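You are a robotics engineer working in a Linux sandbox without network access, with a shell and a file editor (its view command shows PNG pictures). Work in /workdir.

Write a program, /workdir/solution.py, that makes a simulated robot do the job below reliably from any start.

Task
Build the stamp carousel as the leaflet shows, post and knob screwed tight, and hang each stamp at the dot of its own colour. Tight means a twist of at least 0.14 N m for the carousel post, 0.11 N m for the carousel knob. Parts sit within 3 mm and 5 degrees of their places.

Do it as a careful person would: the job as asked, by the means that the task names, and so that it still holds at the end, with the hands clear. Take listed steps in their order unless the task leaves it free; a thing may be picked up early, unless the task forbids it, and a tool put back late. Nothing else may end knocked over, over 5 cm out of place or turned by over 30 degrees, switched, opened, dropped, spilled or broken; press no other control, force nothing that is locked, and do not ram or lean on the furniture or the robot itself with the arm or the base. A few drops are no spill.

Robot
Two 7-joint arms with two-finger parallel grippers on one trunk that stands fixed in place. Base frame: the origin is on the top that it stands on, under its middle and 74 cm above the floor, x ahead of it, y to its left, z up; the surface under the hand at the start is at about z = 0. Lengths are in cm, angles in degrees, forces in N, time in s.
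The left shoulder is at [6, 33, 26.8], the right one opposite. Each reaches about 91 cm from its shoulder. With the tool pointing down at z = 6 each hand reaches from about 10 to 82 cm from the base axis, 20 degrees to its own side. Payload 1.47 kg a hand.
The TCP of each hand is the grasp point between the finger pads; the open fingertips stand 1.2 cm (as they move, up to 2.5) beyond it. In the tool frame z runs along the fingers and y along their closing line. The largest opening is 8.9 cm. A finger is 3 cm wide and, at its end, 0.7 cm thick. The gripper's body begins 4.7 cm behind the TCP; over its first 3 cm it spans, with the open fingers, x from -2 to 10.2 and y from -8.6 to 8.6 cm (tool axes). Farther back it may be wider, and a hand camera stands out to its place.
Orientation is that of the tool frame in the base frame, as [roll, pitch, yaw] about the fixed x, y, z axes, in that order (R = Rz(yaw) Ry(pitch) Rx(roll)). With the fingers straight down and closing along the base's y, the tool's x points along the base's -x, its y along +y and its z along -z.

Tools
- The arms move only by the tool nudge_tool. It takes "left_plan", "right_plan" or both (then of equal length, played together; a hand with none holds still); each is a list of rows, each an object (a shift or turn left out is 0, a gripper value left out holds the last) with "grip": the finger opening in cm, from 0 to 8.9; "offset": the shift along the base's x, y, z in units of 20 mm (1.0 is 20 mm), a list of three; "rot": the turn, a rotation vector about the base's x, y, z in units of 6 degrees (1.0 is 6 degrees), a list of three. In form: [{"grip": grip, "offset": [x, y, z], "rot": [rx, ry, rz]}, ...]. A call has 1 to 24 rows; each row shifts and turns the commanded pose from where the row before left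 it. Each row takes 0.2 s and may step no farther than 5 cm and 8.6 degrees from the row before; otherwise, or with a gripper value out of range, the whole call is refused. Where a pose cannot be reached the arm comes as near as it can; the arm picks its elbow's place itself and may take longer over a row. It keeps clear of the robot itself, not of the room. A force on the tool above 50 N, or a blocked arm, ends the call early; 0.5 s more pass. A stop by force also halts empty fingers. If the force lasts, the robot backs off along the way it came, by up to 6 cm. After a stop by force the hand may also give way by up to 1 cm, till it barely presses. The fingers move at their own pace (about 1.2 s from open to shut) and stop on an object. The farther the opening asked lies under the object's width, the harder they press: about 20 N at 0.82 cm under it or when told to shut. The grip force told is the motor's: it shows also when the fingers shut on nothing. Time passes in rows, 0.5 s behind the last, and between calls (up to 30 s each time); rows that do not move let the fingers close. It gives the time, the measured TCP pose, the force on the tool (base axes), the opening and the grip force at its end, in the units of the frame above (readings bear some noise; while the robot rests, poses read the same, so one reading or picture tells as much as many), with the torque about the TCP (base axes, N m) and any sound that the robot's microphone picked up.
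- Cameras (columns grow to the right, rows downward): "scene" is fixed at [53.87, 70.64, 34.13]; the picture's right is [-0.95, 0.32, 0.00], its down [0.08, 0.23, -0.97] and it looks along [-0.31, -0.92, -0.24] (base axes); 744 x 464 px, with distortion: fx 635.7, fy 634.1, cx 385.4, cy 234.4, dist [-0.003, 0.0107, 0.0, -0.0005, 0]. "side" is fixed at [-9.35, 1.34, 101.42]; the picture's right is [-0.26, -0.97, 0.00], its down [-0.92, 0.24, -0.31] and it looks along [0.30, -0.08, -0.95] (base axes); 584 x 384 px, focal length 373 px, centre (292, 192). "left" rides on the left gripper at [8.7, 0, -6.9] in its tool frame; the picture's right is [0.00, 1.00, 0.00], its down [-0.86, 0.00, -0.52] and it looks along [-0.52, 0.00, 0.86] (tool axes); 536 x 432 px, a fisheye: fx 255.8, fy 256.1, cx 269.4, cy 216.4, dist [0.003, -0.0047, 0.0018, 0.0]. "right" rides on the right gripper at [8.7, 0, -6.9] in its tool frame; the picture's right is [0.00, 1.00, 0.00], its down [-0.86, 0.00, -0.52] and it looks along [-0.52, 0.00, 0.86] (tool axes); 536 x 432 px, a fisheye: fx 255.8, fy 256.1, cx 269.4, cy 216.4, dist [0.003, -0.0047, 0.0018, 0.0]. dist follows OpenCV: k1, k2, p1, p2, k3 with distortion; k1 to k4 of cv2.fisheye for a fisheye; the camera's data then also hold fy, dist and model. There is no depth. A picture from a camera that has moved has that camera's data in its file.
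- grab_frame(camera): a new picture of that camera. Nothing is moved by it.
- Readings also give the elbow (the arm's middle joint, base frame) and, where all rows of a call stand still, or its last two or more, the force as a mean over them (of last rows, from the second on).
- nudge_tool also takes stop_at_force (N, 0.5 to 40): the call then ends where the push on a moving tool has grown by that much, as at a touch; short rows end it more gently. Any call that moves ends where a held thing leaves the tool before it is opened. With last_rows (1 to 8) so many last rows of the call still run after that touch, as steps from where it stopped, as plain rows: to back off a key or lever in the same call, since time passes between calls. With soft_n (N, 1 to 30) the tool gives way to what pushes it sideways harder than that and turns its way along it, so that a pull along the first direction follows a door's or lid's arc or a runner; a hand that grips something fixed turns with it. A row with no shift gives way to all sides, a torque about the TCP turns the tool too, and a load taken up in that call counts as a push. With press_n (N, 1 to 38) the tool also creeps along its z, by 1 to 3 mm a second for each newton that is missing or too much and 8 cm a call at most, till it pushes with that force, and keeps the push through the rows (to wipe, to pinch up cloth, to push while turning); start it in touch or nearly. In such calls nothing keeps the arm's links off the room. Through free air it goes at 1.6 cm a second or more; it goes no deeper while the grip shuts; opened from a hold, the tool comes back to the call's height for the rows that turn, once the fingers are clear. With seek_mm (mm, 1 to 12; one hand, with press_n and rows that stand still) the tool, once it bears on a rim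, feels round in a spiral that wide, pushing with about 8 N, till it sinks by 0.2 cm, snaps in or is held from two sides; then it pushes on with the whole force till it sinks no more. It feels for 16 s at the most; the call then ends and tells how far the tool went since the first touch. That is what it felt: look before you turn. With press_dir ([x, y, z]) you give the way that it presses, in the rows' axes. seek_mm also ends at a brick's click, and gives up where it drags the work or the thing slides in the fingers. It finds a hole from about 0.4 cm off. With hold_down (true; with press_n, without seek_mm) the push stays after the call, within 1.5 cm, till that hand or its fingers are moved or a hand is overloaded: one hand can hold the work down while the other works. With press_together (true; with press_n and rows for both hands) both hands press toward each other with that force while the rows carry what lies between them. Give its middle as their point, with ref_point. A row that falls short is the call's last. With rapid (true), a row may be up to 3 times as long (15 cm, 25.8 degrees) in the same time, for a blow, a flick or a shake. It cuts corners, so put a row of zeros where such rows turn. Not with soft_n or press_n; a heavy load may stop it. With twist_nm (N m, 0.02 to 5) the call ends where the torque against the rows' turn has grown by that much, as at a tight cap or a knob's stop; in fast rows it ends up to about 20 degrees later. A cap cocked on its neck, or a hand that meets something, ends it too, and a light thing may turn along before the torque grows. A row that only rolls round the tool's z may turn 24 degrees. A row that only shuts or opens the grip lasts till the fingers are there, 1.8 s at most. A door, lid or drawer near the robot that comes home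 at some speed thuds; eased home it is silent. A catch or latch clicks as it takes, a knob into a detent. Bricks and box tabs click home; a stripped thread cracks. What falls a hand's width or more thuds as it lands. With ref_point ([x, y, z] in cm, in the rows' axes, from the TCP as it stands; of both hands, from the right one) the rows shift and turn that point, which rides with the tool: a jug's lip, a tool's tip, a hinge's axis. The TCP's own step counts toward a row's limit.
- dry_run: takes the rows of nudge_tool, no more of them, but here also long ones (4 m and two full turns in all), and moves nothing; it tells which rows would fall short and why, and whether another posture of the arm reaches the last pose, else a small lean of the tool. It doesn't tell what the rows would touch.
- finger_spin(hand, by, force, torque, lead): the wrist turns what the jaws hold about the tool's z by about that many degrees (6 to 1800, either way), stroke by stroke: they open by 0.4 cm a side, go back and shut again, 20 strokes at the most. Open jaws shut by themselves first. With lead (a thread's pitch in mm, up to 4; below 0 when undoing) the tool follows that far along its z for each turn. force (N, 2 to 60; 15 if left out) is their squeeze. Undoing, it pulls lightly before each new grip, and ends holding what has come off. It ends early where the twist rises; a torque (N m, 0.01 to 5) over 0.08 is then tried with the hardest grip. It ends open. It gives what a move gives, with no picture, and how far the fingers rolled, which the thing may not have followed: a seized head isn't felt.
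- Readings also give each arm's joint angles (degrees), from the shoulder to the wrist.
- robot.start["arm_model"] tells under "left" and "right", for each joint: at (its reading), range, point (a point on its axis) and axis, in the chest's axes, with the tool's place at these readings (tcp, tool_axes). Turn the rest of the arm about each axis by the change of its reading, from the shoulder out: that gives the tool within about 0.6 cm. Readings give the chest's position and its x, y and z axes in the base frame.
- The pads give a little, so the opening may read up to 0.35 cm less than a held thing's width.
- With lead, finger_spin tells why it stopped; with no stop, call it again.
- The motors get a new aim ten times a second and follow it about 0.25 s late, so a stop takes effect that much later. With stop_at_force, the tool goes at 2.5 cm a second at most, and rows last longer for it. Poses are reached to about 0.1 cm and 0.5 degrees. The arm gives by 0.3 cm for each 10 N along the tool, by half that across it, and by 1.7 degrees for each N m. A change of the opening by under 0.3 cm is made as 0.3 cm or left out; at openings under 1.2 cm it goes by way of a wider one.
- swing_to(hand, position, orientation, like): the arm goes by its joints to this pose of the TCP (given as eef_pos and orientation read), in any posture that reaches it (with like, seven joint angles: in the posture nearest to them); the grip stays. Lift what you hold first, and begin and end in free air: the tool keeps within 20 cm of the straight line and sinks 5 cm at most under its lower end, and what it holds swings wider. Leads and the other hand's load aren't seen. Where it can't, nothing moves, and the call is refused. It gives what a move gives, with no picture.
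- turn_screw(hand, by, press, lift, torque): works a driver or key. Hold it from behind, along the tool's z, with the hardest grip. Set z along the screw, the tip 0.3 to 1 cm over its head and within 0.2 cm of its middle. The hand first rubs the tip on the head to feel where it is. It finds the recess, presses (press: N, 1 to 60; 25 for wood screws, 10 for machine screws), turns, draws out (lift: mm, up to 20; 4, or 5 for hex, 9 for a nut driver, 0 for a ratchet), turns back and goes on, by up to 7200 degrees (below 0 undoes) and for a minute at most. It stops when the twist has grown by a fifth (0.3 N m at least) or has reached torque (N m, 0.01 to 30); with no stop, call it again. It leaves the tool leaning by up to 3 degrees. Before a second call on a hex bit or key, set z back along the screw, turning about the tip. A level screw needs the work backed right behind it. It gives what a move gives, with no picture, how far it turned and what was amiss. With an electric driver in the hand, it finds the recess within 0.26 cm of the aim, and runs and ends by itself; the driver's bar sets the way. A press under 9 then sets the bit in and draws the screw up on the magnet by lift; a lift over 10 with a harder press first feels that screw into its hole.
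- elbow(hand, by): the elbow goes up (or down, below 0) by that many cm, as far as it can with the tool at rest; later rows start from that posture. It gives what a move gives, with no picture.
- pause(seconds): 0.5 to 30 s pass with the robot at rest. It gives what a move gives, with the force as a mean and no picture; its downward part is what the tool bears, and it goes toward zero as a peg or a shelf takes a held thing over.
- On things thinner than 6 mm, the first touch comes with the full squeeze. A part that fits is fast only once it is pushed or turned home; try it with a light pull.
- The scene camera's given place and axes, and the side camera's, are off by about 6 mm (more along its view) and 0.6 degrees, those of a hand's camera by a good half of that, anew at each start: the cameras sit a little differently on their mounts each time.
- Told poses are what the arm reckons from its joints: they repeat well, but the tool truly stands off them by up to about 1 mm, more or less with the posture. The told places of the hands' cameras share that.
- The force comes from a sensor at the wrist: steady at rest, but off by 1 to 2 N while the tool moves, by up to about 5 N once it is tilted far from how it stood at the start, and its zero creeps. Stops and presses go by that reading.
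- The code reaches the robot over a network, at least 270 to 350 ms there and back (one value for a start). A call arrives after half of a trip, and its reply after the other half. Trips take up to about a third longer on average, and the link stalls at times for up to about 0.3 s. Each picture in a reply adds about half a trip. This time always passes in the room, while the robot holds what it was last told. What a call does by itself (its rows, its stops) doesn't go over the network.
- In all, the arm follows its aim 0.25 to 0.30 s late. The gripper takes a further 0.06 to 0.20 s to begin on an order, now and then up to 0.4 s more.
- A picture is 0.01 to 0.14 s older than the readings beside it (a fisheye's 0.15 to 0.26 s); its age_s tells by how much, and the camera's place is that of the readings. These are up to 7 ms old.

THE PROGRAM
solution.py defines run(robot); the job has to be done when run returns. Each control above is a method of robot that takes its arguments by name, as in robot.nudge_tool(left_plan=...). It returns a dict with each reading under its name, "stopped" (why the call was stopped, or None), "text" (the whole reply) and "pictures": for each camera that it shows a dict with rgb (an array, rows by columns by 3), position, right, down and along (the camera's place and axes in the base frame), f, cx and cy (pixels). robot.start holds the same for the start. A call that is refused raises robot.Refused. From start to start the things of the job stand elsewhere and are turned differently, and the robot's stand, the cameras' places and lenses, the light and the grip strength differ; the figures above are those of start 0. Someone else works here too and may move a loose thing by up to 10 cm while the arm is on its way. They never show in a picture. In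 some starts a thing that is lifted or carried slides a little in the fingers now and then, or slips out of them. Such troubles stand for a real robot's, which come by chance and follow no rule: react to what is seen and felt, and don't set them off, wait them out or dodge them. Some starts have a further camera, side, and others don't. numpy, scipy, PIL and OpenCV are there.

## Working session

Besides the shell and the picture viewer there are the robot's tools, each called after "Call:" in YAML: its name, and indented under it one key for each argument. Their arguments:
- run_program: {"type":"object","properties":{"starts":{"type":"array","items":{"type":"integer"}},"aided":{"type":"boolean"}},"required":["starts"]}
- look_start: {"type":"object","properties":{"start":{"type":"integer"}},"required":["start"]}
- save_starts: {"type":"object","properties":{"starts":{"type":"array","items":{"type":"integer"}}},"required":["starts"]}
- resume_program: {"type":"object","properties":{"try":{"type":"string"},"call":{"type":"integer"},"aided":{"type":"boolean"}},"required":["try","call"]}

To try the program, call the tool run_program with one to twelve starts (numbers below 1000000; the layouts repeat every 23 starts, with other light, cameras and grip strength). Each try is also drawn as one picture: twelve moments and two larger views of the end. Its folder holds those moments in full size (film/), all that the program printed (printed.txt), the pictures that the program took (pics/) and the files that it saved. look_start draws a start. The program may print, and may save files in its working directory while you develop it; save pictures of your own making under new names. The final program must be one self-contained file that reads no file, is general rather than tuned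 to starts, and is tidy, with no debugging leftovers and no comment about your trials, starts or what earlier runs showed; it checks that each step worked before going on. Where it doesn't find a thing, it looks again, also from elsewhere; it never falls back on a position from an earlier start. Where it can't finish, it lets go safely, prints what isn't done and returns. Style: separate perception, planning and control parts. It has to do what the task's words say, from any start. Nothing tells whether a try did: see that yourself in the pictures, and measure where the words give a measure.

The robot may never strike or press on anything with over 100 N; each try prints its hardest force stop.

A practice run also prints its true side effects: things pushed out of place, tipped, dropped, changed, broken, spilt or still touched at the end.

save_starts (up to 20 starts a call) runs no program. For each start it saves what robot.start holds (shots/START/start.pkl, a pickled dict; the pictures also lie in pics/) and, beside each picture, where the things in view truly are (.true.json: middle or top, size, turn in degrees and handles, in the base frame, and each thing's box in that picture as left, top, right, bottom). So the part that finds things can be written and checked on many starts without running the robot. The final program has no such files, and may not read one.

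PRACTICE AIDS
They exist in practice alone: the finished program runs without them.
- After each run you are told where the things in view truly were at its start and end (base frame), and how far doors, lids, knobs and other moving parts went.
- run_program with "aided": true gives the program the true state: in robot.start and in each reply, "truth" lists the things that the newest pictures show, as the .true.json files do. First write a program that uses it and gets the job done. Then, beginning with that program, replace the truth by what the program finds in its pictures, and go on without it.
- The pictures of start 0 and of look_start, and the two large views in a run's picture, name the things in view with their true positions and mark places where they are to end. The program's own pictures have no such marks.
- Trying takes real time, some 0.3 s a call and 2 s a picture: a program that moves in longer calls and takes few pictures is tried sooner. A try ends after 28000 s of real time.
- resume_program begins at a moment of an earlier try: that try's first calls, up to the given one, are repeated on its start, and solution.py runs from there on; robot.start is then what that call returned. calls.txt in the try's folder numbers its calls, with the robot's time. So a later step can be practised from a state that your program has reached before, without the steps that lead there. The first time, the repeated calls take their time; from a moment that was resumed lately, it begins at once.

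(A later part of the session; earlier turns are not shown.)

```bash
cd /workdir && cat src/24_fit.py src/26_calib.py src/28_find.py
```

```text
@dataclass(frozen=True)
class Thing:
    """A shape at a pose.

    support is the share of its outline that pictures bore out, and label is the weight of what
    has been seen of a stamp's label facing the way that the pose says.
    """
    shape: Shape
    pose: Pose
    support: float = 0.0
    label: float = 0.0

    def at(self, pose):
        return replace(self, pose=pose)

    @property
    def middle(self):
        return self.pose(self.shape.height / 2 * UP)

    @property
    def hull(self):
        return self.pose(self.shape.hull)

    @property
    def handles(self):
        return [self.shape.handle, self.shape.handle.by_the_tips()] if self.stands else self.shape.side_handles

    @property
    def stands(self):
        return self.pose.tilt < 20


class Trace:
    """The outline of a thing as one picture should show it, and the edges that lie near it."""
    FAINT = 0.035

    def __init__(self, thing, picture, others, reach):
        eye = picture.camera.pos
        points, normals = thing.shape.outline(thing.pose.inverse()(eye))
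        points, normals = thing.pose(points), normals @ thing.pose.rot.T
        seen = picture.shows(points + 0.06 * normals, [thing]) & picture.shows(points, others)
        self.picture, self.points, normals = picture, points[seen], normals[seen]
        self.pixels = picture.project(self.points)
        along = unit(picture.project(self.points + 0.02 * unit(np.cross(normals, eye - self.points))) - self.pixels)
        self.normals = along[:, ::-1] * (1, -1)
        self.reach = int(np.ceil(reach)) + 1
        steps = np.arange(-self.reach - 1, self.reach + 2)[:, None, None]
        strip = picture.sample(self.pixels[:, None, None] + steps * self.normals[:, None, None]
                               + np.array([-1.2, 0, 1.2])[:, None] * along[:, None, None])
        line = strip.mean(2)
        self.slope = norm(line[:, 2:] - line[:, :-2]) / 2
        askew = norm(strip[:, 1:-1, 2] - strip[:, 1:-1, 0]) / 2.4
        contrast = (self.slope - 0.6 * askew).clip(0) / (line[:, 1:-1].mean(2) + 0.25)
        self.strength = contrast ** 2 / (contrast ** 2 + self.FAINT ** 2)

    def shifts(self, moved, camera=None):
        """How far the outline would move across itself, in pixels."""
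        return ((self.picture.project(moved, camera) - self.pixels) * self.normals).sum(-1)

    def edges(self, doubt):
        """For each point the offset of its likeliest edge, and how much that edge counts."""
        before, here, after = self.slope[:, :-2], self.slope[:, 1:-1], self.slope[:, 2:]
        offsets = (np.arange(1 - self.reach, self.reach)
                   + (0.5 * (before - after) / np.minimum(before - 2 * here + after, -1e-6)).clip(-0.5, 0.5))
        weight = ((here >= before) & (here >= after)) * self.strength[:, 1:-1] * np.exp(-0.5 * (offsets / doubt) ** 2)
        best = (weight * np.sqrt(here)).argmax(1)[:, None]
        return tuple(np.take_along_axis(a, best, 1)[:, 0] for a in (offsets, weight))


def displaced(frame, step):
    """The motion given by a shift and a turn (six numbers) in the frame's own axes."""
    return frame @ Pose(step[:3], Rotation.from_rotvec(step[3:], degrees=True).as_matrix()) @ frame.inverse()


def sensitivity(traces, frame):
    """Pixels of outline shift for each of the six ways of displacing a thing."""
    steps = 0.01 * np.eye(6)
    return np.vstack([np.column_stack([trace.shifts(displaced(frame, step)(trace.points)) / 0.01 for step in steps])
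                      for trace in traces])


def best_vote(traces, jacobian, span, rng):
    """The displacement within the span that lays most of the outline on edges."""
    count = {1: 100, 2: 900, 3: 2500}.get(np.count_nonzero(span), 4000)
    steps = rng.uniform(-1, 1, (count, 6)) * span
    steps[0] = 0
    reach = traces[0].reach
    strength = np.vstack([trace.strength * np.sqrt(trace.slope / ndimage.maximum_filter1d(trace.slope + 1e-6, 5, 1))
                          for trace in traces])
    strength = ndimage.gaussian_filter1d(strength, 0.3 + reach / 14, 1) - 0.5 * ndimage.uniform_filter1d(strength, 9, 1)
    some = rng.permutation(len(strength))[:500]
    offsets = np.round(steps @ jacobian[some].T).astype(int).clip(-reach, reach) + reach
    return steps[strength[some, offsets].mean(1).argmax()]


def fit(thing, pictures, span, frame=None, others=()):
    """Move a thing till its outline lies on the pictures' edges.

    span tells how far it may be off along and about the three axes of the frame,
    which is the thing's own unless another is given.
    """
    rng, span = np.random.default_rng(0), np.array(span, float)
    frame, total = frame or thing.pose, np.zeros(6)
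    reach = 2.0
    for share, doubt in ((0, 0), (1, 0), (0.3, 0), (0, 1.5), (0, 1.0), (0, 0.8), (0, 0.8)):
        traces = [Trace(thing, picture, others, max(reach * share, 3)) for picture in pictures]
        if sum(len(trace.points) for trace in traces) < 12:
            return replace(thing, support=0.0)
        jacobian = sensitivity(traces, frame)
        if doubt:
            offsets, weight = (np.concatenate(column) for column in zip(*(trace.edges(doubt) for trace in traces)))
            prior = np.diag(4 / (span + 1e-6) ** 2)
            step = np.linalg.solve(jacobian.T * weight @ jacobian + prior,
                                   jacobian.T @ (weight * offsets) - prior @ total)
        elif share:
            step = best_vote(traces, jacobian, span * share, rng)
        else:
            reach = min(40.0, np.percentile(norm(jacobian * span), 90))
            continue
        motion = displaced(frame, step)
        thing, frame, total = thing.at(motion @ thing.pose), motion @ frame, total + step
    return replace(thing, support=float(weight.mean()))
def calibrate(mount, things, pictures, doubts):
    """Adjust the camera's mount together with the places of upright things; returns the things."""
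    count, nudges = len(things), [displaced(Pose(np.zeros(3)), step) for step in 0.01 * np.eye(6)]
    for doubt in doubts:
        normal = np.diag(np.r_[np.full(6, 10.0), np.full(3 * count, 0.1)])
        pull = np.zeros(len(normal))
        pull[:6] = -10.0 * np.r_[mount.error.pos, rotvec(mount.error.rot)]
        for k, thing in enumerate(things):
            columns = np.r_[0:6, 6 + 3 * k:9 + 3 * k]
            for picture in pictures:
                trace = Trace(thing, picture, things[:k] + things[k + 1:], 2 * doubt + 1)
                if len(trace.points) > 8:
                    offsets, weight = trace.edges(doubt)
                    jacobian = np.column_stack(
                        [trace.shifts(trace.points, picture.camera @ nudge) / 0.01 for nudge in nudges]
                        + [sensitivity([trace], thing.pose)[:, (0, 1, 5)]])
                    normal[np.ix_(columns, columns)] += jacobian.T * weight @ jacobian
                    pull[columns] += jacobian.T @ (weight * offsets)
        step = np.linalg.solve(normal, pull)
        mount.error = mount.error @ displaced(Pose(np.zeros(3)), step[:6])
        things = [replace(thing, pose=thing.pose @ Pose.upright(x, y, yaw=yaw))
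                  for thing, (x, y, yaw) in zip(things, step[6:].reshape(-1, 3))]
    return things
def tones(rgb):
    """Colours in the terms of PAINTS."""
    red, green, blue = np.moveaxis(np.log(rgb + 0.03), -1, 0)
    return np.stack([(red + green + blue) / 3, red - green, blue - green], -1)


def likeness(tone, paint):
    """From one where the tone is that of the paint to zero where it is clearly another."""
    middle, leeway = np.array(PAINTS[paint], np.float32)
    excess = (np.abs(tone - middle) - leeway).clip(0) / (0.35 * leeway + (0.0, 0.012, 0.015))
    return np.exp(-(excess ** 2).sum(-1))


class Evidence:
    """What several pictures together say of the space over a patch of the table."""
    CELL = 0.4

    def __init__(self, pictures, low, high):
        self.pictures = pictures
        self.points = grid(*(np.arange(a, b, self.CELL) for a, b in zip(low, high)))
        self._levels, self._layers = {}, {}

    def level(self, index):
        """For each picture the tones at that height, and where it shows them."""
        if index not in self._levels:
            points = self.points + (index + 0.5) * self.CELL * UP
            self._levels[index] = (
                np.array([tones(picture.colours(points)) for picture in self.pictures]),
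                np.array([picture.shows(points) for picture in self.pictures]))
        return self._levels[index]

    def layer(self, paint, index):
        """The share of the pictures that show the paint at each point of that height."""
        if (paint, index) not in self._layers:
            tone, seen = self.level(index)
            self._layers[paint, index] = ((likeness(tone, paint) * seen).sum(0) / seen.sum(0).clip(2)).astype(np.float32)
        return self._layers[paint, index]

    def _mean_over(self, paint, offsets):
        width, depth = self.points.shape[:2]
        total = np.zeros((width, depth), np.float32)
        for i, j, k in np.floor(offsets / self.CELL + (0.5, 0.5, 0)).astype(int):
            if abs(i) < width and abs(j) < depth:
                total[max(-i, 0):width - max(i, 0), max(-j, 0):depth - max(j, 0)] += self.layer(paint, max(k, 0))[
                    max(i, 0):width + min(i, 0), max(j, 0):depth + min(j, 0)]
        return total / len(offsets)

    def matches(self, shape, rest, free):
        """The likeliest poses of a shape that rests in that way, with their scores."""
        probes = [(paint, rest(points)) for paint, points in shape.probes]
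        probes += [("plate" if rest is ON_PLATE else "bare", surround(shape, rest) + floor_of(rest) * UP)]
        period = shape.period if rest.tilt < 1 or rest.tilt > 179 else 360
        reach = max(norm(points[:, :2]).max() for _, points in probes)
        best, yaws = np.full(free.shape, -np.inf), np.zeros(free.shape)
        for yaw in np.arange(0, max(period, 1), np.clip(50 / reach, 5, 20)):
            score = np.mean([np.log(0.08 + self._mean_over(paint, points @ turn(UP, yaw).T))
                             for paint, points in probes], 0)
            yaws[score > best] = yaw
            best = np.maximum(best, score)
        peaks = np.argwhere(free & (best == ndimage.maximum_filter(best, 7)))
        peaks = peaks[np.argsort(-best[tuple(peaks.T)])[:3]]
        return [(np.exp(best[i, j]), Pose.upright(*self.points[i, j, :2], yaw=yaws[i, j]) @ rest) for i, j in peaks]


def floor_of(rest):
    return rest.pos[2] if rest is ON_PLATE else 0.0


@functools.lru_cache(maxsize=None)
def surround(shape, rest):
    """Points on the table just round a resting shape."""
    hulls = [cv2.convexHull(rest(points)[:, :2].astype(np.float32)) for _, points in shape.filling]
    plan = np.vstack(hulls)[:, 0]
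    around = np.random.default_rng(0).uniform(plan.min(0) - 1.5, plan.max(0) + 1.5, (600, 2))
    apart = np.array([min(-cv2.pointPolygonTest(hull, point, True) for hull in hulls) for point in around])
    return np.pad(scattered(around[(apart > 0.5) & (apart < 1.0)], 20), ((0, 0), (0, 1)))


def best_views(thing, pictures, count=5):
    """The pictures that show the thing largest."""
    points = thing.pose(np.vstack([points for _, points in thing.shape.probes]))
    size = [picture.shows(points).mean() / norm(picture.camera.pos - thing.pose.pos) for picture in pictures]
    return [pictures[i] for i in np.argsort(size)[::-1][:count] if size[i] > 0]


def paint_match(thing, pictures, others=()):
    """How well the pictures show the thing's paints where they belong. Dots may bear a sheen."""
    shares = []
    for paint, points in thing.shape.probes:
        points, own = thing.pose(points), [solid for solid in thing.shape.solids if solid.paint in (paint, "sheet")]
        rgb = np.vstack([picture.colours(points)[picture.shows(points, [thing, *others], own)] for picture in pictures])
        sheens = (0.0, 0.15, 0.3) if len(points) == 1 else (0.0,)
        if len(rgb):
            shares.append(np.max([likeness(tones((rgb - sheen).clip(0)), paint) for sheen in sheens], 0).mean())
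    return float(np.exp(np.log(0.08 + np.array(shares)).mean())) if shares else 0.0


def has_vanished(thing, picture, others):
    """Whether the picture shows bare table where the thing should be."""
    points = thing.pose(np.vstack([points for _, points in thing.shape.probes]))
    seen = picture.shows(points, others)
    return (seen.mean() > 0.8 and likeness(tones(picture.colours(points[seen])), "bare").mean() > 0.7
            and paint_match(thing, [picture], others) < 0.35)


def read_label(stamp, pictures, others=()):
    """The stamp with its front on the side that looks less like bare wood."""
    along = np.linspace(-1, 1, 7) * (stamp.shape.length / 2 - 0.6)
    lead = stamp.label
    for side, picture in itertools.product((1, -1), pictures):
        face = stamp.pose([(side * 0.98, y, z) for y in along for z in (0.55, 0.72, 0.9)])
        ray, seen = picture.camera.pos - face.mean(0), picture.shows(face, [stamp, *others])
        pixels = picture.focal[0] * side * (ray @ stamp.pose.rot[:, 0]) / (ray @ ray)
        if pixels > 1.5 and seen.mean() > 0.5:
            _, red, blue = tones(picture.colours(face[seen])).mean(0)
            lead += side * np.clip(0.27 - (red - blue), -0.1, 0.1) * min(pixels - 1.5, 4.0)
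    return replace(stamp, pose=stamp.pose @ Pose.upright(0, 0, yaw=0 if lead >= 0 else 180), label=abs(lead))


def fit_on_table(thing, pictures, reach, others=()):
    """Fit a resting thing, which can only slide and turn. Returns it with a score up to about one."""
    turns = thing.shape.period or not thing.stands
    span, frame = (reach, reach, 0, 0, 0, 16 if turns else 0), Pose.upright(*thing.middle[:2])
    best = fit(thing, pictures, span, frame, others)
    if isinstance(thing.shape, Stamp) and thing.stands and best.support < 0.6:
        turned = [best.at(best.pose @ Pose.upright(0, 0, yaw=yaw)) for yaw in (-60, -30, 30, 60, 90)]
        best = max([best] + [fit(stamp, pictures, span, frame, others) for stamp in turned], key=lambda t: t.support)
    return best, best.support * paint_match(best, pictures, others)


def fit_on_post(disc, pictures, others):
    """Fit a mounted disc, which spins and rocks.

    Its dots tell which fork is which, but only pictures from several sides show them reliably;
    with fewer, the disc is taken to have turned as little as may be.
    """
    def spun(thing, angle):
        return thing.at(thing.pose @ Pose.upright(0, 0, yaw=angle))

    best = fit(disc, pictures, (0.15, 0.15, 0.12, 2.5, 2.5, 10), others=others)
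    if best.support < 0.55:
        rough = max((fit(spun(disc, angle), pictures, (0.7, 0.7, 0, 0, 0, 10), others=others)
                     for angle in np.arange(0, disc.shape.bearings[1], 15)), key=lambda thing: thing.support)
        again = fit(rough, pictures, (0.15, 0.15, 0.12, 2.5, 2.5, 3), others=others)
        best = again if again.support > best.support + 0.05 else best
    alike = [spun(best, angle) for angle in disc.shape.bearings]
    if len(pictures) > 3:
        return max(alike, key=lambda thing: paint_match(thing, pictures, others))
    return min(alike, key=lambda thing: abs(wrap(thing.pose.yaw - disc.pose.yaw)))


def fit_in_hand(load, picture):
    """Fit a held thing, given in the tool's frame.

    One picture says little about depth, so the thing is taken to sit as it was gripped, but for a
    small slide along its axis, unless the picture plainly shows it elsewhere between the pads.
    """
    shape, thing, closing = load.shape, load.at(picture.tool @ load.pose), picture.tool.rot[:, 1]
    axis = unit(thing.pose.axis - (thing.pose.axis @ closing) * closing)
    frame = Pose(picture.tool((0, 0, PAD_DEPTH)), np.column_stack([np.cross(closing, axis), closing, axis]))
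    swing, spin = min(3.0, 14.0 / max(shape.handle.height, shape.radius)), 12 if shape.period else 0
    near = fit(thing, [picture], (0.3 if shape in DISC_OF.values() else 0, 0.06, 0.4, 0.5, swing, spin), frame)
    far = fit(thing, [picture], (0.9, 0.06, 1.2, 0.5, 9, spin), frame)
    slid = near.support < min(far.support - 0.15, 0.62) and norm(far.hull - near.hull).max() > 0.45
    best = far if slid else near
    return best.at(picture.tool.inverse() @ best.pose) if best.support > 0.35 else replace(load, support=best.support)


def find(shape, evidence, known, rests):
    """The best match for the shape where no known thing is, and its score; None and 0 if none."""
    barrels = barrels_of(known)
    matches = sorted((match for rest in rests for match in evidence.matches(
        shape, rest, barrel_distance(evidence.points + (floor_of(rest) + 0.7) * UP, barrels) > 0.1)),
        key=lambda match: -match[0])
    found = [(None, 0.0)]
    for score, pose in matches[:4]:
        if score > 0.25 and score > 0.7 * matches[0][0]:
            thing = Thing(shape, pose)
            found.append(fit_on_table(thing, best_views(thing, evidence.pictures), 0.9, known))
    return max(found, key=lambda pair: pair[1])


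class Clutter:
    """Whatever else stands on the table: the space through which no picture shows bare table."""
    LEVELS = range(1, 36, 2)

    def __init__(self, evidence, known, room):
        ground = evidence.points + 0.6 * UP
        solid = (barrel_distance(ground, barrels_of(known)) > 1.6) & (room.distance(ground) > 1.5)
        layers = []
        for index in self.LEVELS:
            tone, seen = evidence.level(index)
            bare = ((likeness(tone, "bare") > 0.5) & seen).sum(0)
            solid = ndimage.binary_opening(solid & (seen.sum(0) > 1) & (bare <= 0.15 * seen.sum(0)), np.ones((2, 2)))
            layers.append(ndimage.maximum_filter(solid, 2)[::2, ::2])
        self.cell, self.corner = 2 * evidence.CELL, ground[0, 0]
        free = ~np.stack(layers, -1)
        self.field = ndimage.distance_transform_edt(free) * self.cell - 0.6 if not free.all() else free * 100.0

    def distance(self, points):
        cells = (points - self.corner) / self.cell
        inside = cells.clip(0, np.array(self.field.shape) - 1)
        return np.hypot(ndimage.map_coordinates(self.field, np.moveaxis(inside, -1, 0), order=1).clip(0),
                        norm(cells - inside) * self.cell)


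def barrels_of(things):
    """The enclosing cylinders of things, in the base frame."""
    return np.vstack([np.zeros((0, 7))] + [
        np.column_stack([thing.pose(b[:, :3]), thing.pose(b[:, 3:6]), b[:, 6]])
        for thing in things for b in [thing.shape.barrels]])


def barrel_distance(points, barrels):
    """Distance from each point to the nearest of the cylinders."""
    if not len(barrels):
        return np.full(points.shape[:-1], np.inf)
    middle, along = (barrels[:, :3] + barrels[:, 3:6]) / 2, barrels[:, 3:6] - barrels[:, :3]
    height = points @ unit(along).T - (middle * unit(along)).sum(1)
    squared = (points ** 2).sum(-1)[..., None] - 2 * points @ middle.T + (middle ** 2).sum(1) - height ** 2
    out, over = np.sqrt(squared.clip(0)) - barrels[:, 6], np.abs(height) - norm(along) / 2
    return (np.hypot(out.clip(0), over.clip(0)) + np.maximum(out, over).clip(None, 0)).min(-1)
```

```bash
cd /workdir && cat src/30_bench.py src/50_kin.py src/52_world.py
```

```text
class Bench:
    """What is known of the table: the room, the parts of the kit, and whatever else stands there."""
    SEEN = 0.33

    def __init__(self, room):
        self.room, self.clutter, self.calibrated = room, None, False
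        self.things, self.mounted = {}, set()

    def others(self, *shapes):
        return [thing for shape, thing in self.things.items() if shape not in shapes]

    def loose(self):
        return [shape for shape in self.things if shape.handle and shape not in self.mounted]

    def forget(self, shape):
        self.things.pop(shape, None)
        self.mounted.discard(shape)

    def seat(self, shape):
        """Where a part belongs on the carousel as that now stands."""
        if shape in DISC_OF:
            return self.things[DISC_OF[shape]].pose @ DISC_OF[shape].place_of(shape)
        yaw = self.things[LARGE_DISC].pose.yaw if shape is SMALL_DISC else 0.0
        return Pose.upright(*self.things[FOOT].pose.pos[:2], SEAT[shape], yaw)

    def put(self, thing, mounted=False):
        """Note where a thing is; what rides on it goes along."""
        shape = thing.shape
        if shape in self.things and (shape is FOOT or shape in self.mounted):
            motion = thing.pose @ self.things[shape].pose.inverse()
            riders = self.mounted if shape is FOOT else [s for s in self.mounted if DISC_OF.get(s) is shape]
            self.things.update({s: self.things[s].at(motion @ self.things[s].pose) for s in riders})
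        self.things[shape] = thing
        self.mounted |= {shape} if mounted else set()

    def note_wall(self, pictures):
        wall = find_wall(pictures)
        self.room = replace(self.room, walls=(wall,)) if wall else self.room

    def refit(self, shape, pictures):
        """Look for a resting thing where it was last seen, and tell whether it is there."""
        others, views = self.others(shape), best_views(self.things[shape], pictures)
        thing, score = fit_on_table(self.things[shape], views, 0.7, others) if views else (None, 0.0)
        if score > self.SEEN:
            self.put(read_label(thing, pictures, others) if shape in DISC_OF else thing)
        return score > self.SEEN

    def gone(self, picture):
        """The loose parts that the picture shows to have left their places."""
        return [shape for shape in self.loose() if norm(self.things[shape].middle - picture.camera.pos) < 40
                and has_vanished(self.things[shape], picture, self.others(shape))]

    def refit_carousel(self, pictures, disc=None):
        """Follow the carousel by the given disc, else by its highest one or its foot, and tell whether it is seen."""
        disc = disc or next((disc for disc in (SMALL_DISC, LARGE_DISC) if disc in self.mounted), None)
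        if not disc:
            return self.refit(FOOT, pictures)
        level = self.things[disc].at(Pose.upright(*self.seat(disc).pos, self.things[disc].pose.yaw))
        others = self.others(disc)
        thing = fit_on_post(level, best_views(level, pictures), others)
        outline = sum(len(Trace(thing, picture, others, 1).points) for picture in pictures) * EDGE_SPACING
        seen = outline > 25 and thing.support > 0.4 and paint_match(thing, pictures, others) > 0.45
        if seen:
            self._put_disc(thing)
        return seen

    def _put_disc(self, thing):
        self.put(self.things[FOOT].at(Pose.upright(*thing.middle[:2])))
        self.put(thing)

    def refit_mounted(self, shape, pictures, needed=0.7 * SEEN):
        """Measure a part that isn't a disc on the carousel, and tell whether it is seen near its seat."""
        span = (0.7, 0.4, 0.05, 2, 2, 16) if shape in DISC_OF else (0.2, 0.2, 0.8, 0, 0, 0)
        thing, others = Thing(shape, self.seat(shape), label=1.0), self.others(shape)
        views = best_views(thing, pictures, 3)
        thing = fit(thing, views, span, thing.pose @ Pose(shape.handle.height * UP), others)
        seen = thing.support * paint_match(thing, views, others) > needed if views else False
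        if seen:
            self.put(thing, mounted=True)
        return seen

    def sits_well(self, stamp, distance, angle):
        """Whether a stamp was last seen in its fork, within that distance and angle of its place."""
        if stamp not in self.mounted:
            return False
        seat, thing = self.seat(stamp), self.things[stamp]
        return (norm(thing.middle - thing.at(seat).middle) < distance
                and norm(rotvec(thing.pose.rot @ seat.rot.T)) < angle)

    def take_stock(self, pictures, held=None):
        """Check every resting thing against the pictures of a survey, and seek those that are not there."""
        mount, wall = pictures[0].mount, self.room.walls[0].point[1]
        corners = (-8, wall - 4), (70, wall + 92)
        if not self.calibrated:
            foot, _ = find(FOOT, Evidence(pictures, *corners), [], FOOT.stands)
            if not foot:
                return
            calibrate(mount, [foot], pictures, (4, 3, 2, 1.5, 1))
            self.note_wall(pictures)
            self.room = replace(self.room, leaflet=find_leaflet(pictures, self.room.walls[0]) or self.room.leaflet)
        evidence = Evidence(pictures, *corners)
        if self.mounted and not self.refit_carousel(pictures):
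            self._seek_carousel(evidence)
        missing = [shape for shape in KIT if shape is not held and shape not in self.mounted
                   and not (shape is FOOT and self.mounted) and not (shape in self.things and self.refit(shape, pictures))]
        for shape in missing:
            self.forget(shape)
        for shape in missing:
            self._seek(shape, evidence)
        if not self.calibrated:
            for thing in calibrate(mount, [thing for thing in self.others() if thing.stands], pictures, (1.5, 1, 0.8)):
                self.put(thing)
            self.calibrated = True
        self.clutter = Clutter(evidence, self.others(), self.room)

    def _seek_carousel(self, evidence):
        shape = LARGE_DISC if LARGE_DISC in self.mounted else FOOT
        thing, score = find(shape, evidence, [], [Pose(SEAT.get(shape, 0.0) * UP)])
        if score > self.SEEN * 0.7:
            self.put(thing) if shape is FOOT else self._put_disc(thing)

    def _seek(self, shape, evidence):
        known = self.others(shape)
        if DISC_OF.get(shape) in self.mounted and self.refit_mounted(shape, evidence.pictures, self.SEEN):
            return
        thing, score = find(shape, evidence, known, shape.stands)
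        if score < 0.55 and shape.falls:
            thing, score = max((thing, score), find(shape, evidence, known, shape.falls), key=lambda pair: pair[1])
        if score > self.SEEN:
            self.put(read_label(thing, evidence.pictures, known) if shape in DISC_OF else thing)
# =============================================================================
# Planning
# =============================================================================

class Chain:
    """Kinematics of one arm; every method works on many postures at once."""
    # The share of the joints' ranges in which the elbow is up and the wrist is not turned over.
    EASY_RANGES = [(-180, 180), (-84, 84), (-180, 180), (0, 180), (-135, 135), (-50, 150), (-180, 180)]

    def __init__(self, model, chest):
        points, axes = np.array(model["point"], float), unit(model["axis"])
        tcp, tool = np.array(model["tcp"], float), np.array(model["tool_axes"], float)
        for i, reading in enumerate(model["at"]):
            back = turn(axes[i], -reading)
            points[i + 1:] = (points[i + 1:] - points[i]) @ back.T + points[i]
            axes[i + 1:] = axes[i + 1:] @ back.T
            tcp, tool = back @ (tcp - points[i]) + points[i], tool @ back.T
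        self.points, self.axes, self.tcp = points + chest, axes, tcp + chest
        self.tool = Rotation.from_matrix(tool.T).as_matrix()
        self.low, self.high = np.clip(np.transpose(model["range"]), *np.transpose(self.EASY_RANGES))
        self.shoulder = self.points[0]
        self._skew = np.array([np.cross(np.eye(3), axis) for axis in axes])
        mirror = np.array([1, np.sign(self.shoulder[1]), 1])
        parts = [(link, beads(self.shoulder + mirror * a, self.shoulder + mirror * b, radius))
                 for link, a, b, radius in LINK_CAPSULES]
        self.sphere_link = np.concatenate([[link] * len(s) for link, s in parts])
        self.spheres = np.vstack([s for _, s in parts])

    def _links(self, q):
        q = np.radians(np.atleast_2d(q))
        rot, pos = np.empty((len(q), 8, 3, 3)), np.zeros((len(q), 8, 3))
        rot[:, 0] = np.eye(3)
        for i, k in enumerate(self._skew):
            a = q[:, i, None, None]
            rot[:, i + 1] = rot[:, i] @ (np.eye(3) + np.sin(a) * k + (1 - np.cos(a)) * (k @ k))
            pos[:, i + 1] = pos[:, i] + (rot[:, i] - rot[:, i + 1]) @ self.points[i]
        return rot, pos

    def tools(self, q):
        """The tool's positions and axes."""
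        rot, pos = self._links(q)
        return rot[:, 7] @ self.tcp + pos[:, 7], rot[:, 7] @ self.tool

    def pose(self, q):
        return Pose(*(column[0] for column in self.tools(q)))

    def bodies(self, q, tool_spheres):
        """Centres of the links' spheres and of the tool's spheres."""
        rot, pos = self._links(q)
        link = self.sphere_link
        arm = np.einsum("nkij,kj->nki", rot[:, link], self.spheres[:, :3]) + pos[:, link]
        local = tool_spheres[:, :3] @ self.tool.T + self.tcp
        return arm, local @ rot[:, 7].transpose(0, 2, 1) + pos[:, 7, None]

    def solve(self, q, pos, rot, rounds=24):
        """Postures near q that put the tool at (pos, rot), and which of them truly do."""
        q, lever = np.array(np.atleast_2d(q), float), 20.0
        for left in range(rounds, -1, -1):
            link_rot, link_pos = self._links(q)
            tcp = link_rot[:, 7] @ self.tcp + link_pos[:, 7]
            off = rot @ (link_rot[:, 7] @ self.tool).transpose(0, 2, 1)
            twist = Rotation.from_matrix(off).as_rotvec()
            error = np.hstack([pos - tcp, lever * twist])
            if left == 0 or norm(error).max() < 0.01:
                break
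            axes = np.einsum("nkij,kj->nki", link_rot[:, :7], self.axes)
            pivots = np.einsum("nkij,kj->nki", link_rot[:, :7], self.points) + link_pos[:, :7]
            jac = np.concatenate([np.cross(axes, tcp[:, None] - pivots), lever * axes], 2)
            gram = jac.transpose(0, 2, 1) @ jac + 0.5 * np.eye(6)
            step = (jac @ np.linalg.solve(gram, error[..., None]))[..., 0]
            step *= np.minimum(1, 0.6 / np.abs(step).max(1, keepdims=True).clip(1e-9))
            q = wrap(q + np.degrees(step))
        return q, norm(error) < 0.05

    def slack(self, q):
        """Degrees between each posture and the nearest end of a joint's range."""
        return np.minimum(q - self.low, self.high - q).min(-1)

    def seeds(self, target, count, rng):
        """Varied elbow-up postures that face the target."""
        sign = self.axes[0, 2]
        bearing = azimuth(target - self.shoulder)
        swivel = rng.uniform(-110, 110, count)
        others = rng.uniform((-45, 70, -50, 15, -180), (45, 160, 50, 80, 180), (count, 5))
        return wrap(np.column_stack([sign * bearing + swivel, others[:, 0], -swivel, others[:, 1:]]))
class Obstacles:
    """Distances from points to the room, to the rest of the robot and to what stands on the table."""
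    TALLEST, UNSEEN = 21.0, 19.0

    def __init__(self, bench, robot, ignoring=()):
        self.room, self.clutter = bench.room, bench.clutter
        self.barrels = barrels_of(bench.others(*ignoring))
        self.spheres = robot

    def to_room(self, points):
        return self.room.distance(points)

    def to_robot(self, points):
        return sphere_distance(points, self.spheres)

    def to_things(self, points):
        """Before the table has been surveyed, all space near it counts as taken."""
        if not self.clutter:
            return points[..., 2] - self.UNSEEN
        distance = points[..., 2] - self.TALLEST
        low = distance < 9.0
        distance[low] = np.minimum(barrel_distance(points[low], self.barrels), self.clutter.distance(points[low]) - 0.5)
        return distance


def sphere_distance(points, spheres):
    """Distance from each point to the nearest of the spheres."""
    squared = (points ** 2).sum(-1)[..., None] - 2 * points @ spheres[:, :3].T + (spheres[:, :3] ** 2).sum(1)
    return (np.sqrt(squared.clip(0)) - spheres[:, 3]).min(-1)


class Planner:
    """Finds postures and ways for one arm among given obstacles.

    All clearances are counted beyond the margins below, so zero is just acceptable. The margins
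    are eased by a share for a move that was already planned once and may now be a little different.
    Poses near the shunned ones, where the hand has failed before, are not offered again.
    """
    ROOM_MARGIN = 1.5
    ROBOT_MARGIN = 0.8
    THING_MARGIN = 0.3
    OWN_MARGIN = 2.4
    JOINT_MARGIN = 7.0
    KEEP_OUT = keep_out()

    def __init__(self, chain, obstacles, tool_spheres, rng, ease, shunned):
        self.chain, self.obstacles, self.tool, self.rng = chain, obstacles, tool_spheres, rng
        self.strictness, self.shunned = 1.0 - ease, shunned

    def _outer_clearance(self, centres, radii):
        return (np.minimum.reduce([self.obstacles.to_things(centres) - self.THING_MARGIN * self.strictness,
                                   self.obstacles.to_room(centres) - self.ROOM_MARGIN * self.strictness,
                                   self.obstacles.to_robot(centres) - self.ROBOT_MARGIN * self.strictness])
                - radii).min(-1)

    def _over_table(self, centres):
        """The fingers may come right down to the table; the rest of the hand keeps off it."""
        radii = self.tool[:, 3]
        return (centres[..., 2] - radii + np.where(radii < 0.6, 1.5, -0.5)).min(-1)

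    def tool_clearance(self, poses):
        """Clearance of the hand alone on straight moves through the poses, which needs no posture."""
        centres = np.array([pose(self.tool[:, :3]) for pose, _ in walk(poses)])
        own = (sphere_distance(centres, self.KEEP_OUT) - self.tool[:, 3]).min()
        return min(own, self._outer_clearance(centres, self.tool[:, 3]).min(), self._over_table(centres).min())

    def clearance(self, q):
        """Clearance of whole postures."""
        link, radii = self.chain.sphere_link, self.chain.spheres[:, 3]
        arm, tool = self.chain.bodies(q, self.tool)
        moving = link >= 2
        result = np.minimum.reduce([
            self._outer_clearance(arm[:, moving], radii[moving]), (arm[..., 2] - radii)[:, moving].min(1) - 1.0,
            self._outer_clearance(tool, self.tool[:, 3]), (tool[..., 2] - self.tool[:, 3]).min(1) + 0.3])
        margins = np.where(link <= 2, self.OWN_MARGIN, self.ROBOT_MARGIN)
        for near, far, far_radii in ((link <= 4, tool, self.tool[:, 3]),
                                     (link <= 2, arm[:, link >= 5], radii[link >= 5])):
            a = arm[:, near]
            squared = ((a ** 2).sum(-1)[:, :, None] + (far ** 2).sum(-1)[:, None]
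                       - 2 * a @ far.transpose(0, 2, 1))
            apart = np.sqrt(squared.clip(0)) - (radii + margins)[near, None] - far_radii
            result = np.minimum(result, apart.min((1, 2)))
        return result

    def postures(self, poses, now, count=48):
        """Postures for poses[0] from which the tool can go straight on through the other poses.

        Returns (cost, posture) pairs, the best first.
        """
        q = np.vstack([now, self.chain.seeds(poses[0].pos, count, self.rng)])
        first, good = self.chain.solve(q, poses[0].pos, poses[0].rot)
        least_slack = self.JOINT_MARGIN * self.strictness
        first = first[good & (self.chain.slack(first) > least_slack)]
        q, room, slack = first, np.full(len(first), 5.0), self.chain.slack(first)
        strain = np.zeros(len(first))
        for pose, length in walk(poses):
            if not len(q):
                return []
            before = q
            q, good = self.chain.solve(q, pose.pos, pose.rot, rounds=6)
            room = np.minimum(room, self.clearance(q))
            slack = np.minimum(slack, self.chain.slack(q))
            strain = np.maximum(strain, np.abs(q - before).max(1) / max(length, 1.0))
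            good &= (room > 0) & (slack > least_slack) & (strain * self.strictness < 9.0)
            first, q, room, slack, strain = (a[good] for a in (first, q, room, slack, strain))
        if not len(q):
            return []
        elbow = self.chain.bodies(first, self.tool)[0][:, self.chain.sphere_link >= 2]
        radii = self.chain.spheres[self.chain.sphere_link >= 2, 3]
        elbow_room = (np.minimum(self.obstacles.to_room(elbow), self.obstacles.to_robot(elbow)) - radii).min(1)
        cost = (joint_distance(first, now) / 150 + (6 - elbow_room).clip(0) / 2 + (25 - slack).clip(0) / 12
                + (2 - room).clip(0) / 2 + strain / 6 + (np.abs(first[:, 1]) - 55).clip(0) / 20
                + (np.abs(first[:, 4]) - 80).clip(0) / 60 + (20 - first[:, 5]).clip(0, 20) / 15)
        return [(cost[i], first[i]) for i in np.argsort(cost)]

    def choices(self, options, now, enough=4):
        """Turn options (cost, poses, tag) into choices (cost, posture, tag), the best first."""
        weighed, found = [], []
        for cost, poses, tag in options:
            room = self.tool_clearance(poses)
            if room > 0 and all(pose_distance(pose, bad) > 3.0 for pose in poses for bad in self.shunned):
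                turning = norm(rotvec(poses[0].rot @ self.chain.pose(now).rot.T))
                weighed.append((cost + max(1.5 - room, 0) + turning / 500, cost, poses, tag))
        for _, cost, poses, tag in sorted(weighed, key=lambda option: option[0]):
            found += [(cost + effort, posture, tag) for effort, posture in self.postures(poses, now)[:2]]
            if len(found) >= 2 * enough:
                break
        return sorted(found, key=lambda choice: choice[0])

    def _leg_is_clear(self, a, b, least):
        """Whether a swing keeps its distance; near its ends it needs no more than they have."""
        count = int(joint_distance(a, b) / 2.0) + 3
        q = np.linspace(a, b, count)
        clear = self.clearance(q)
        travelled = np.linspace(0, joint_distance(a, b), count)
        wanted = np.minimum.reduce([np.full(count, least), clear[0] - 0.2 + travelled / 12,
                                    clear[-1] - 0.2 + travelled[::-1] / 12])
        return bool((clear >= wanted).all())

    def _stopovers(self, start, goal, least, count):
        """Postures straight above start and goal, and round those between them with the tool to any side."""
        rng, tries = self.rng, 5 * count
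        seeds = start + rng.uniform(-0.4, 1.4, (tries, 1)).clip(0, 1) * (goal - start)
        spread = rng.uniform(0.2, 1.0, (tries, 1))
        shifts = spread * rng.uniform((-24, -24, -4), (24, 24, 26), (tries, 3))
        seeds[:8], spread[:8], shifts[:8] = [start, goal] * 4, 0, np.repeat([4, 8, 14, 22], 2)[:, None] * UP
        seeds[:, 6] += rng.normal(0, 50, tries) * spread[:, 0] ** 2
        pos, rot = self.chain.tools(seeds)
        q, good = self.chain.solve(seeds + spread * rng.normal(0, 20, seeds.shape), pos + shifts, rot, 10)
        q = q[good & (self.chain.slack(q) > self.JOINT_MARGIN) & (np.abs(q[:, (1, 5)]) > (3, 12)).all(1)]
        return q[self.clearance(q) > least + 0.3][:count] if len(q) else q

    def way(self, start, goal):
        """Postures to swing through from start to goal, or None. Roomy, short and low ways are preferred."""
        return self._way(start, goal, 2.0, 80) or self._way(start, goal, 1.0, 140)

    def _way(self, start, goal, least, count):
        if self._leg_is_clear(start, goal, least):
            return self._legs(start, goal)
        nodes = np.vstack([start, goal, self._stopovers(start, goal, least, count)])
        heights = self.chain.tools(nodes)[0][:, 2]
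        costs = joint_distance(nodes[:, None], nodes) + heights[:, None] + heights
        is_clear = functools.cache(lambda i, j: self._leg_is_clear(nodes[i], nodes[j], least))
        for _ in range(4 * count):
            route, following = [0], dijkstra(costs, indices=1, return_predecessors=True)[1]
            if following[0] < 0:
                break
            while route[-1] != 1:
                route.append(following[route[-1]])
            legs = list(zip(route, route[1:]))
            blocked = next((leg for leg in legs if not is_clear(*leg)), None)
            if not blocked:
                return [stop for i, j in legs for stop in self._legs(nodes[i], nodes[j])]
            costs[blocked] = costs[blocked[::-1]] = np.inf
            costs[list(blocked)] += 15
        return None

    def _legs(self, a, b):
        """Cut a swing into legs on which the tool stays near the straight line."""
        path = np.array([self.chain.pose(q).pos for q in np.linspace(a, b, 9)])
        bow = norm(path - np.linspace(path[0], path[-1], 9)).max()
        sag = min(path[0, 2], path[-1, 2]) - path[:, 2].min()
        if bow < 10 and sag < 2:
            return [b]
        return self._legs(a, (a + b) / 2) + self._legs((a + b) / 2, b)


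def joint_distance(a, b):
    return norm((a - b) * np.array([1.0, 1.0, 0.8, 0.9, 0.6, 0.6, 0.3]))


def pose_distance(a, b):
    """Length of a straight move, with six degrees counted as one centimetre."""
    return max(norm(a.pos - b.pos), norm(rotvec(a.rot @ b.rot.T)) / 6)


def walk(poses, spacing=2.5):
    """Closely spaced poses along straight moves, each with the length of its step."""
    yield poses[0], 0.0
    for a, b in zip(poses, poses[1:]):
        count = max(1, int(np.ceil(pose_distance(a, b) / spacing)))
        for i in range(1, count + 1):
            yield a.toward(b, i / count), pose_distance(a, b) / count
```

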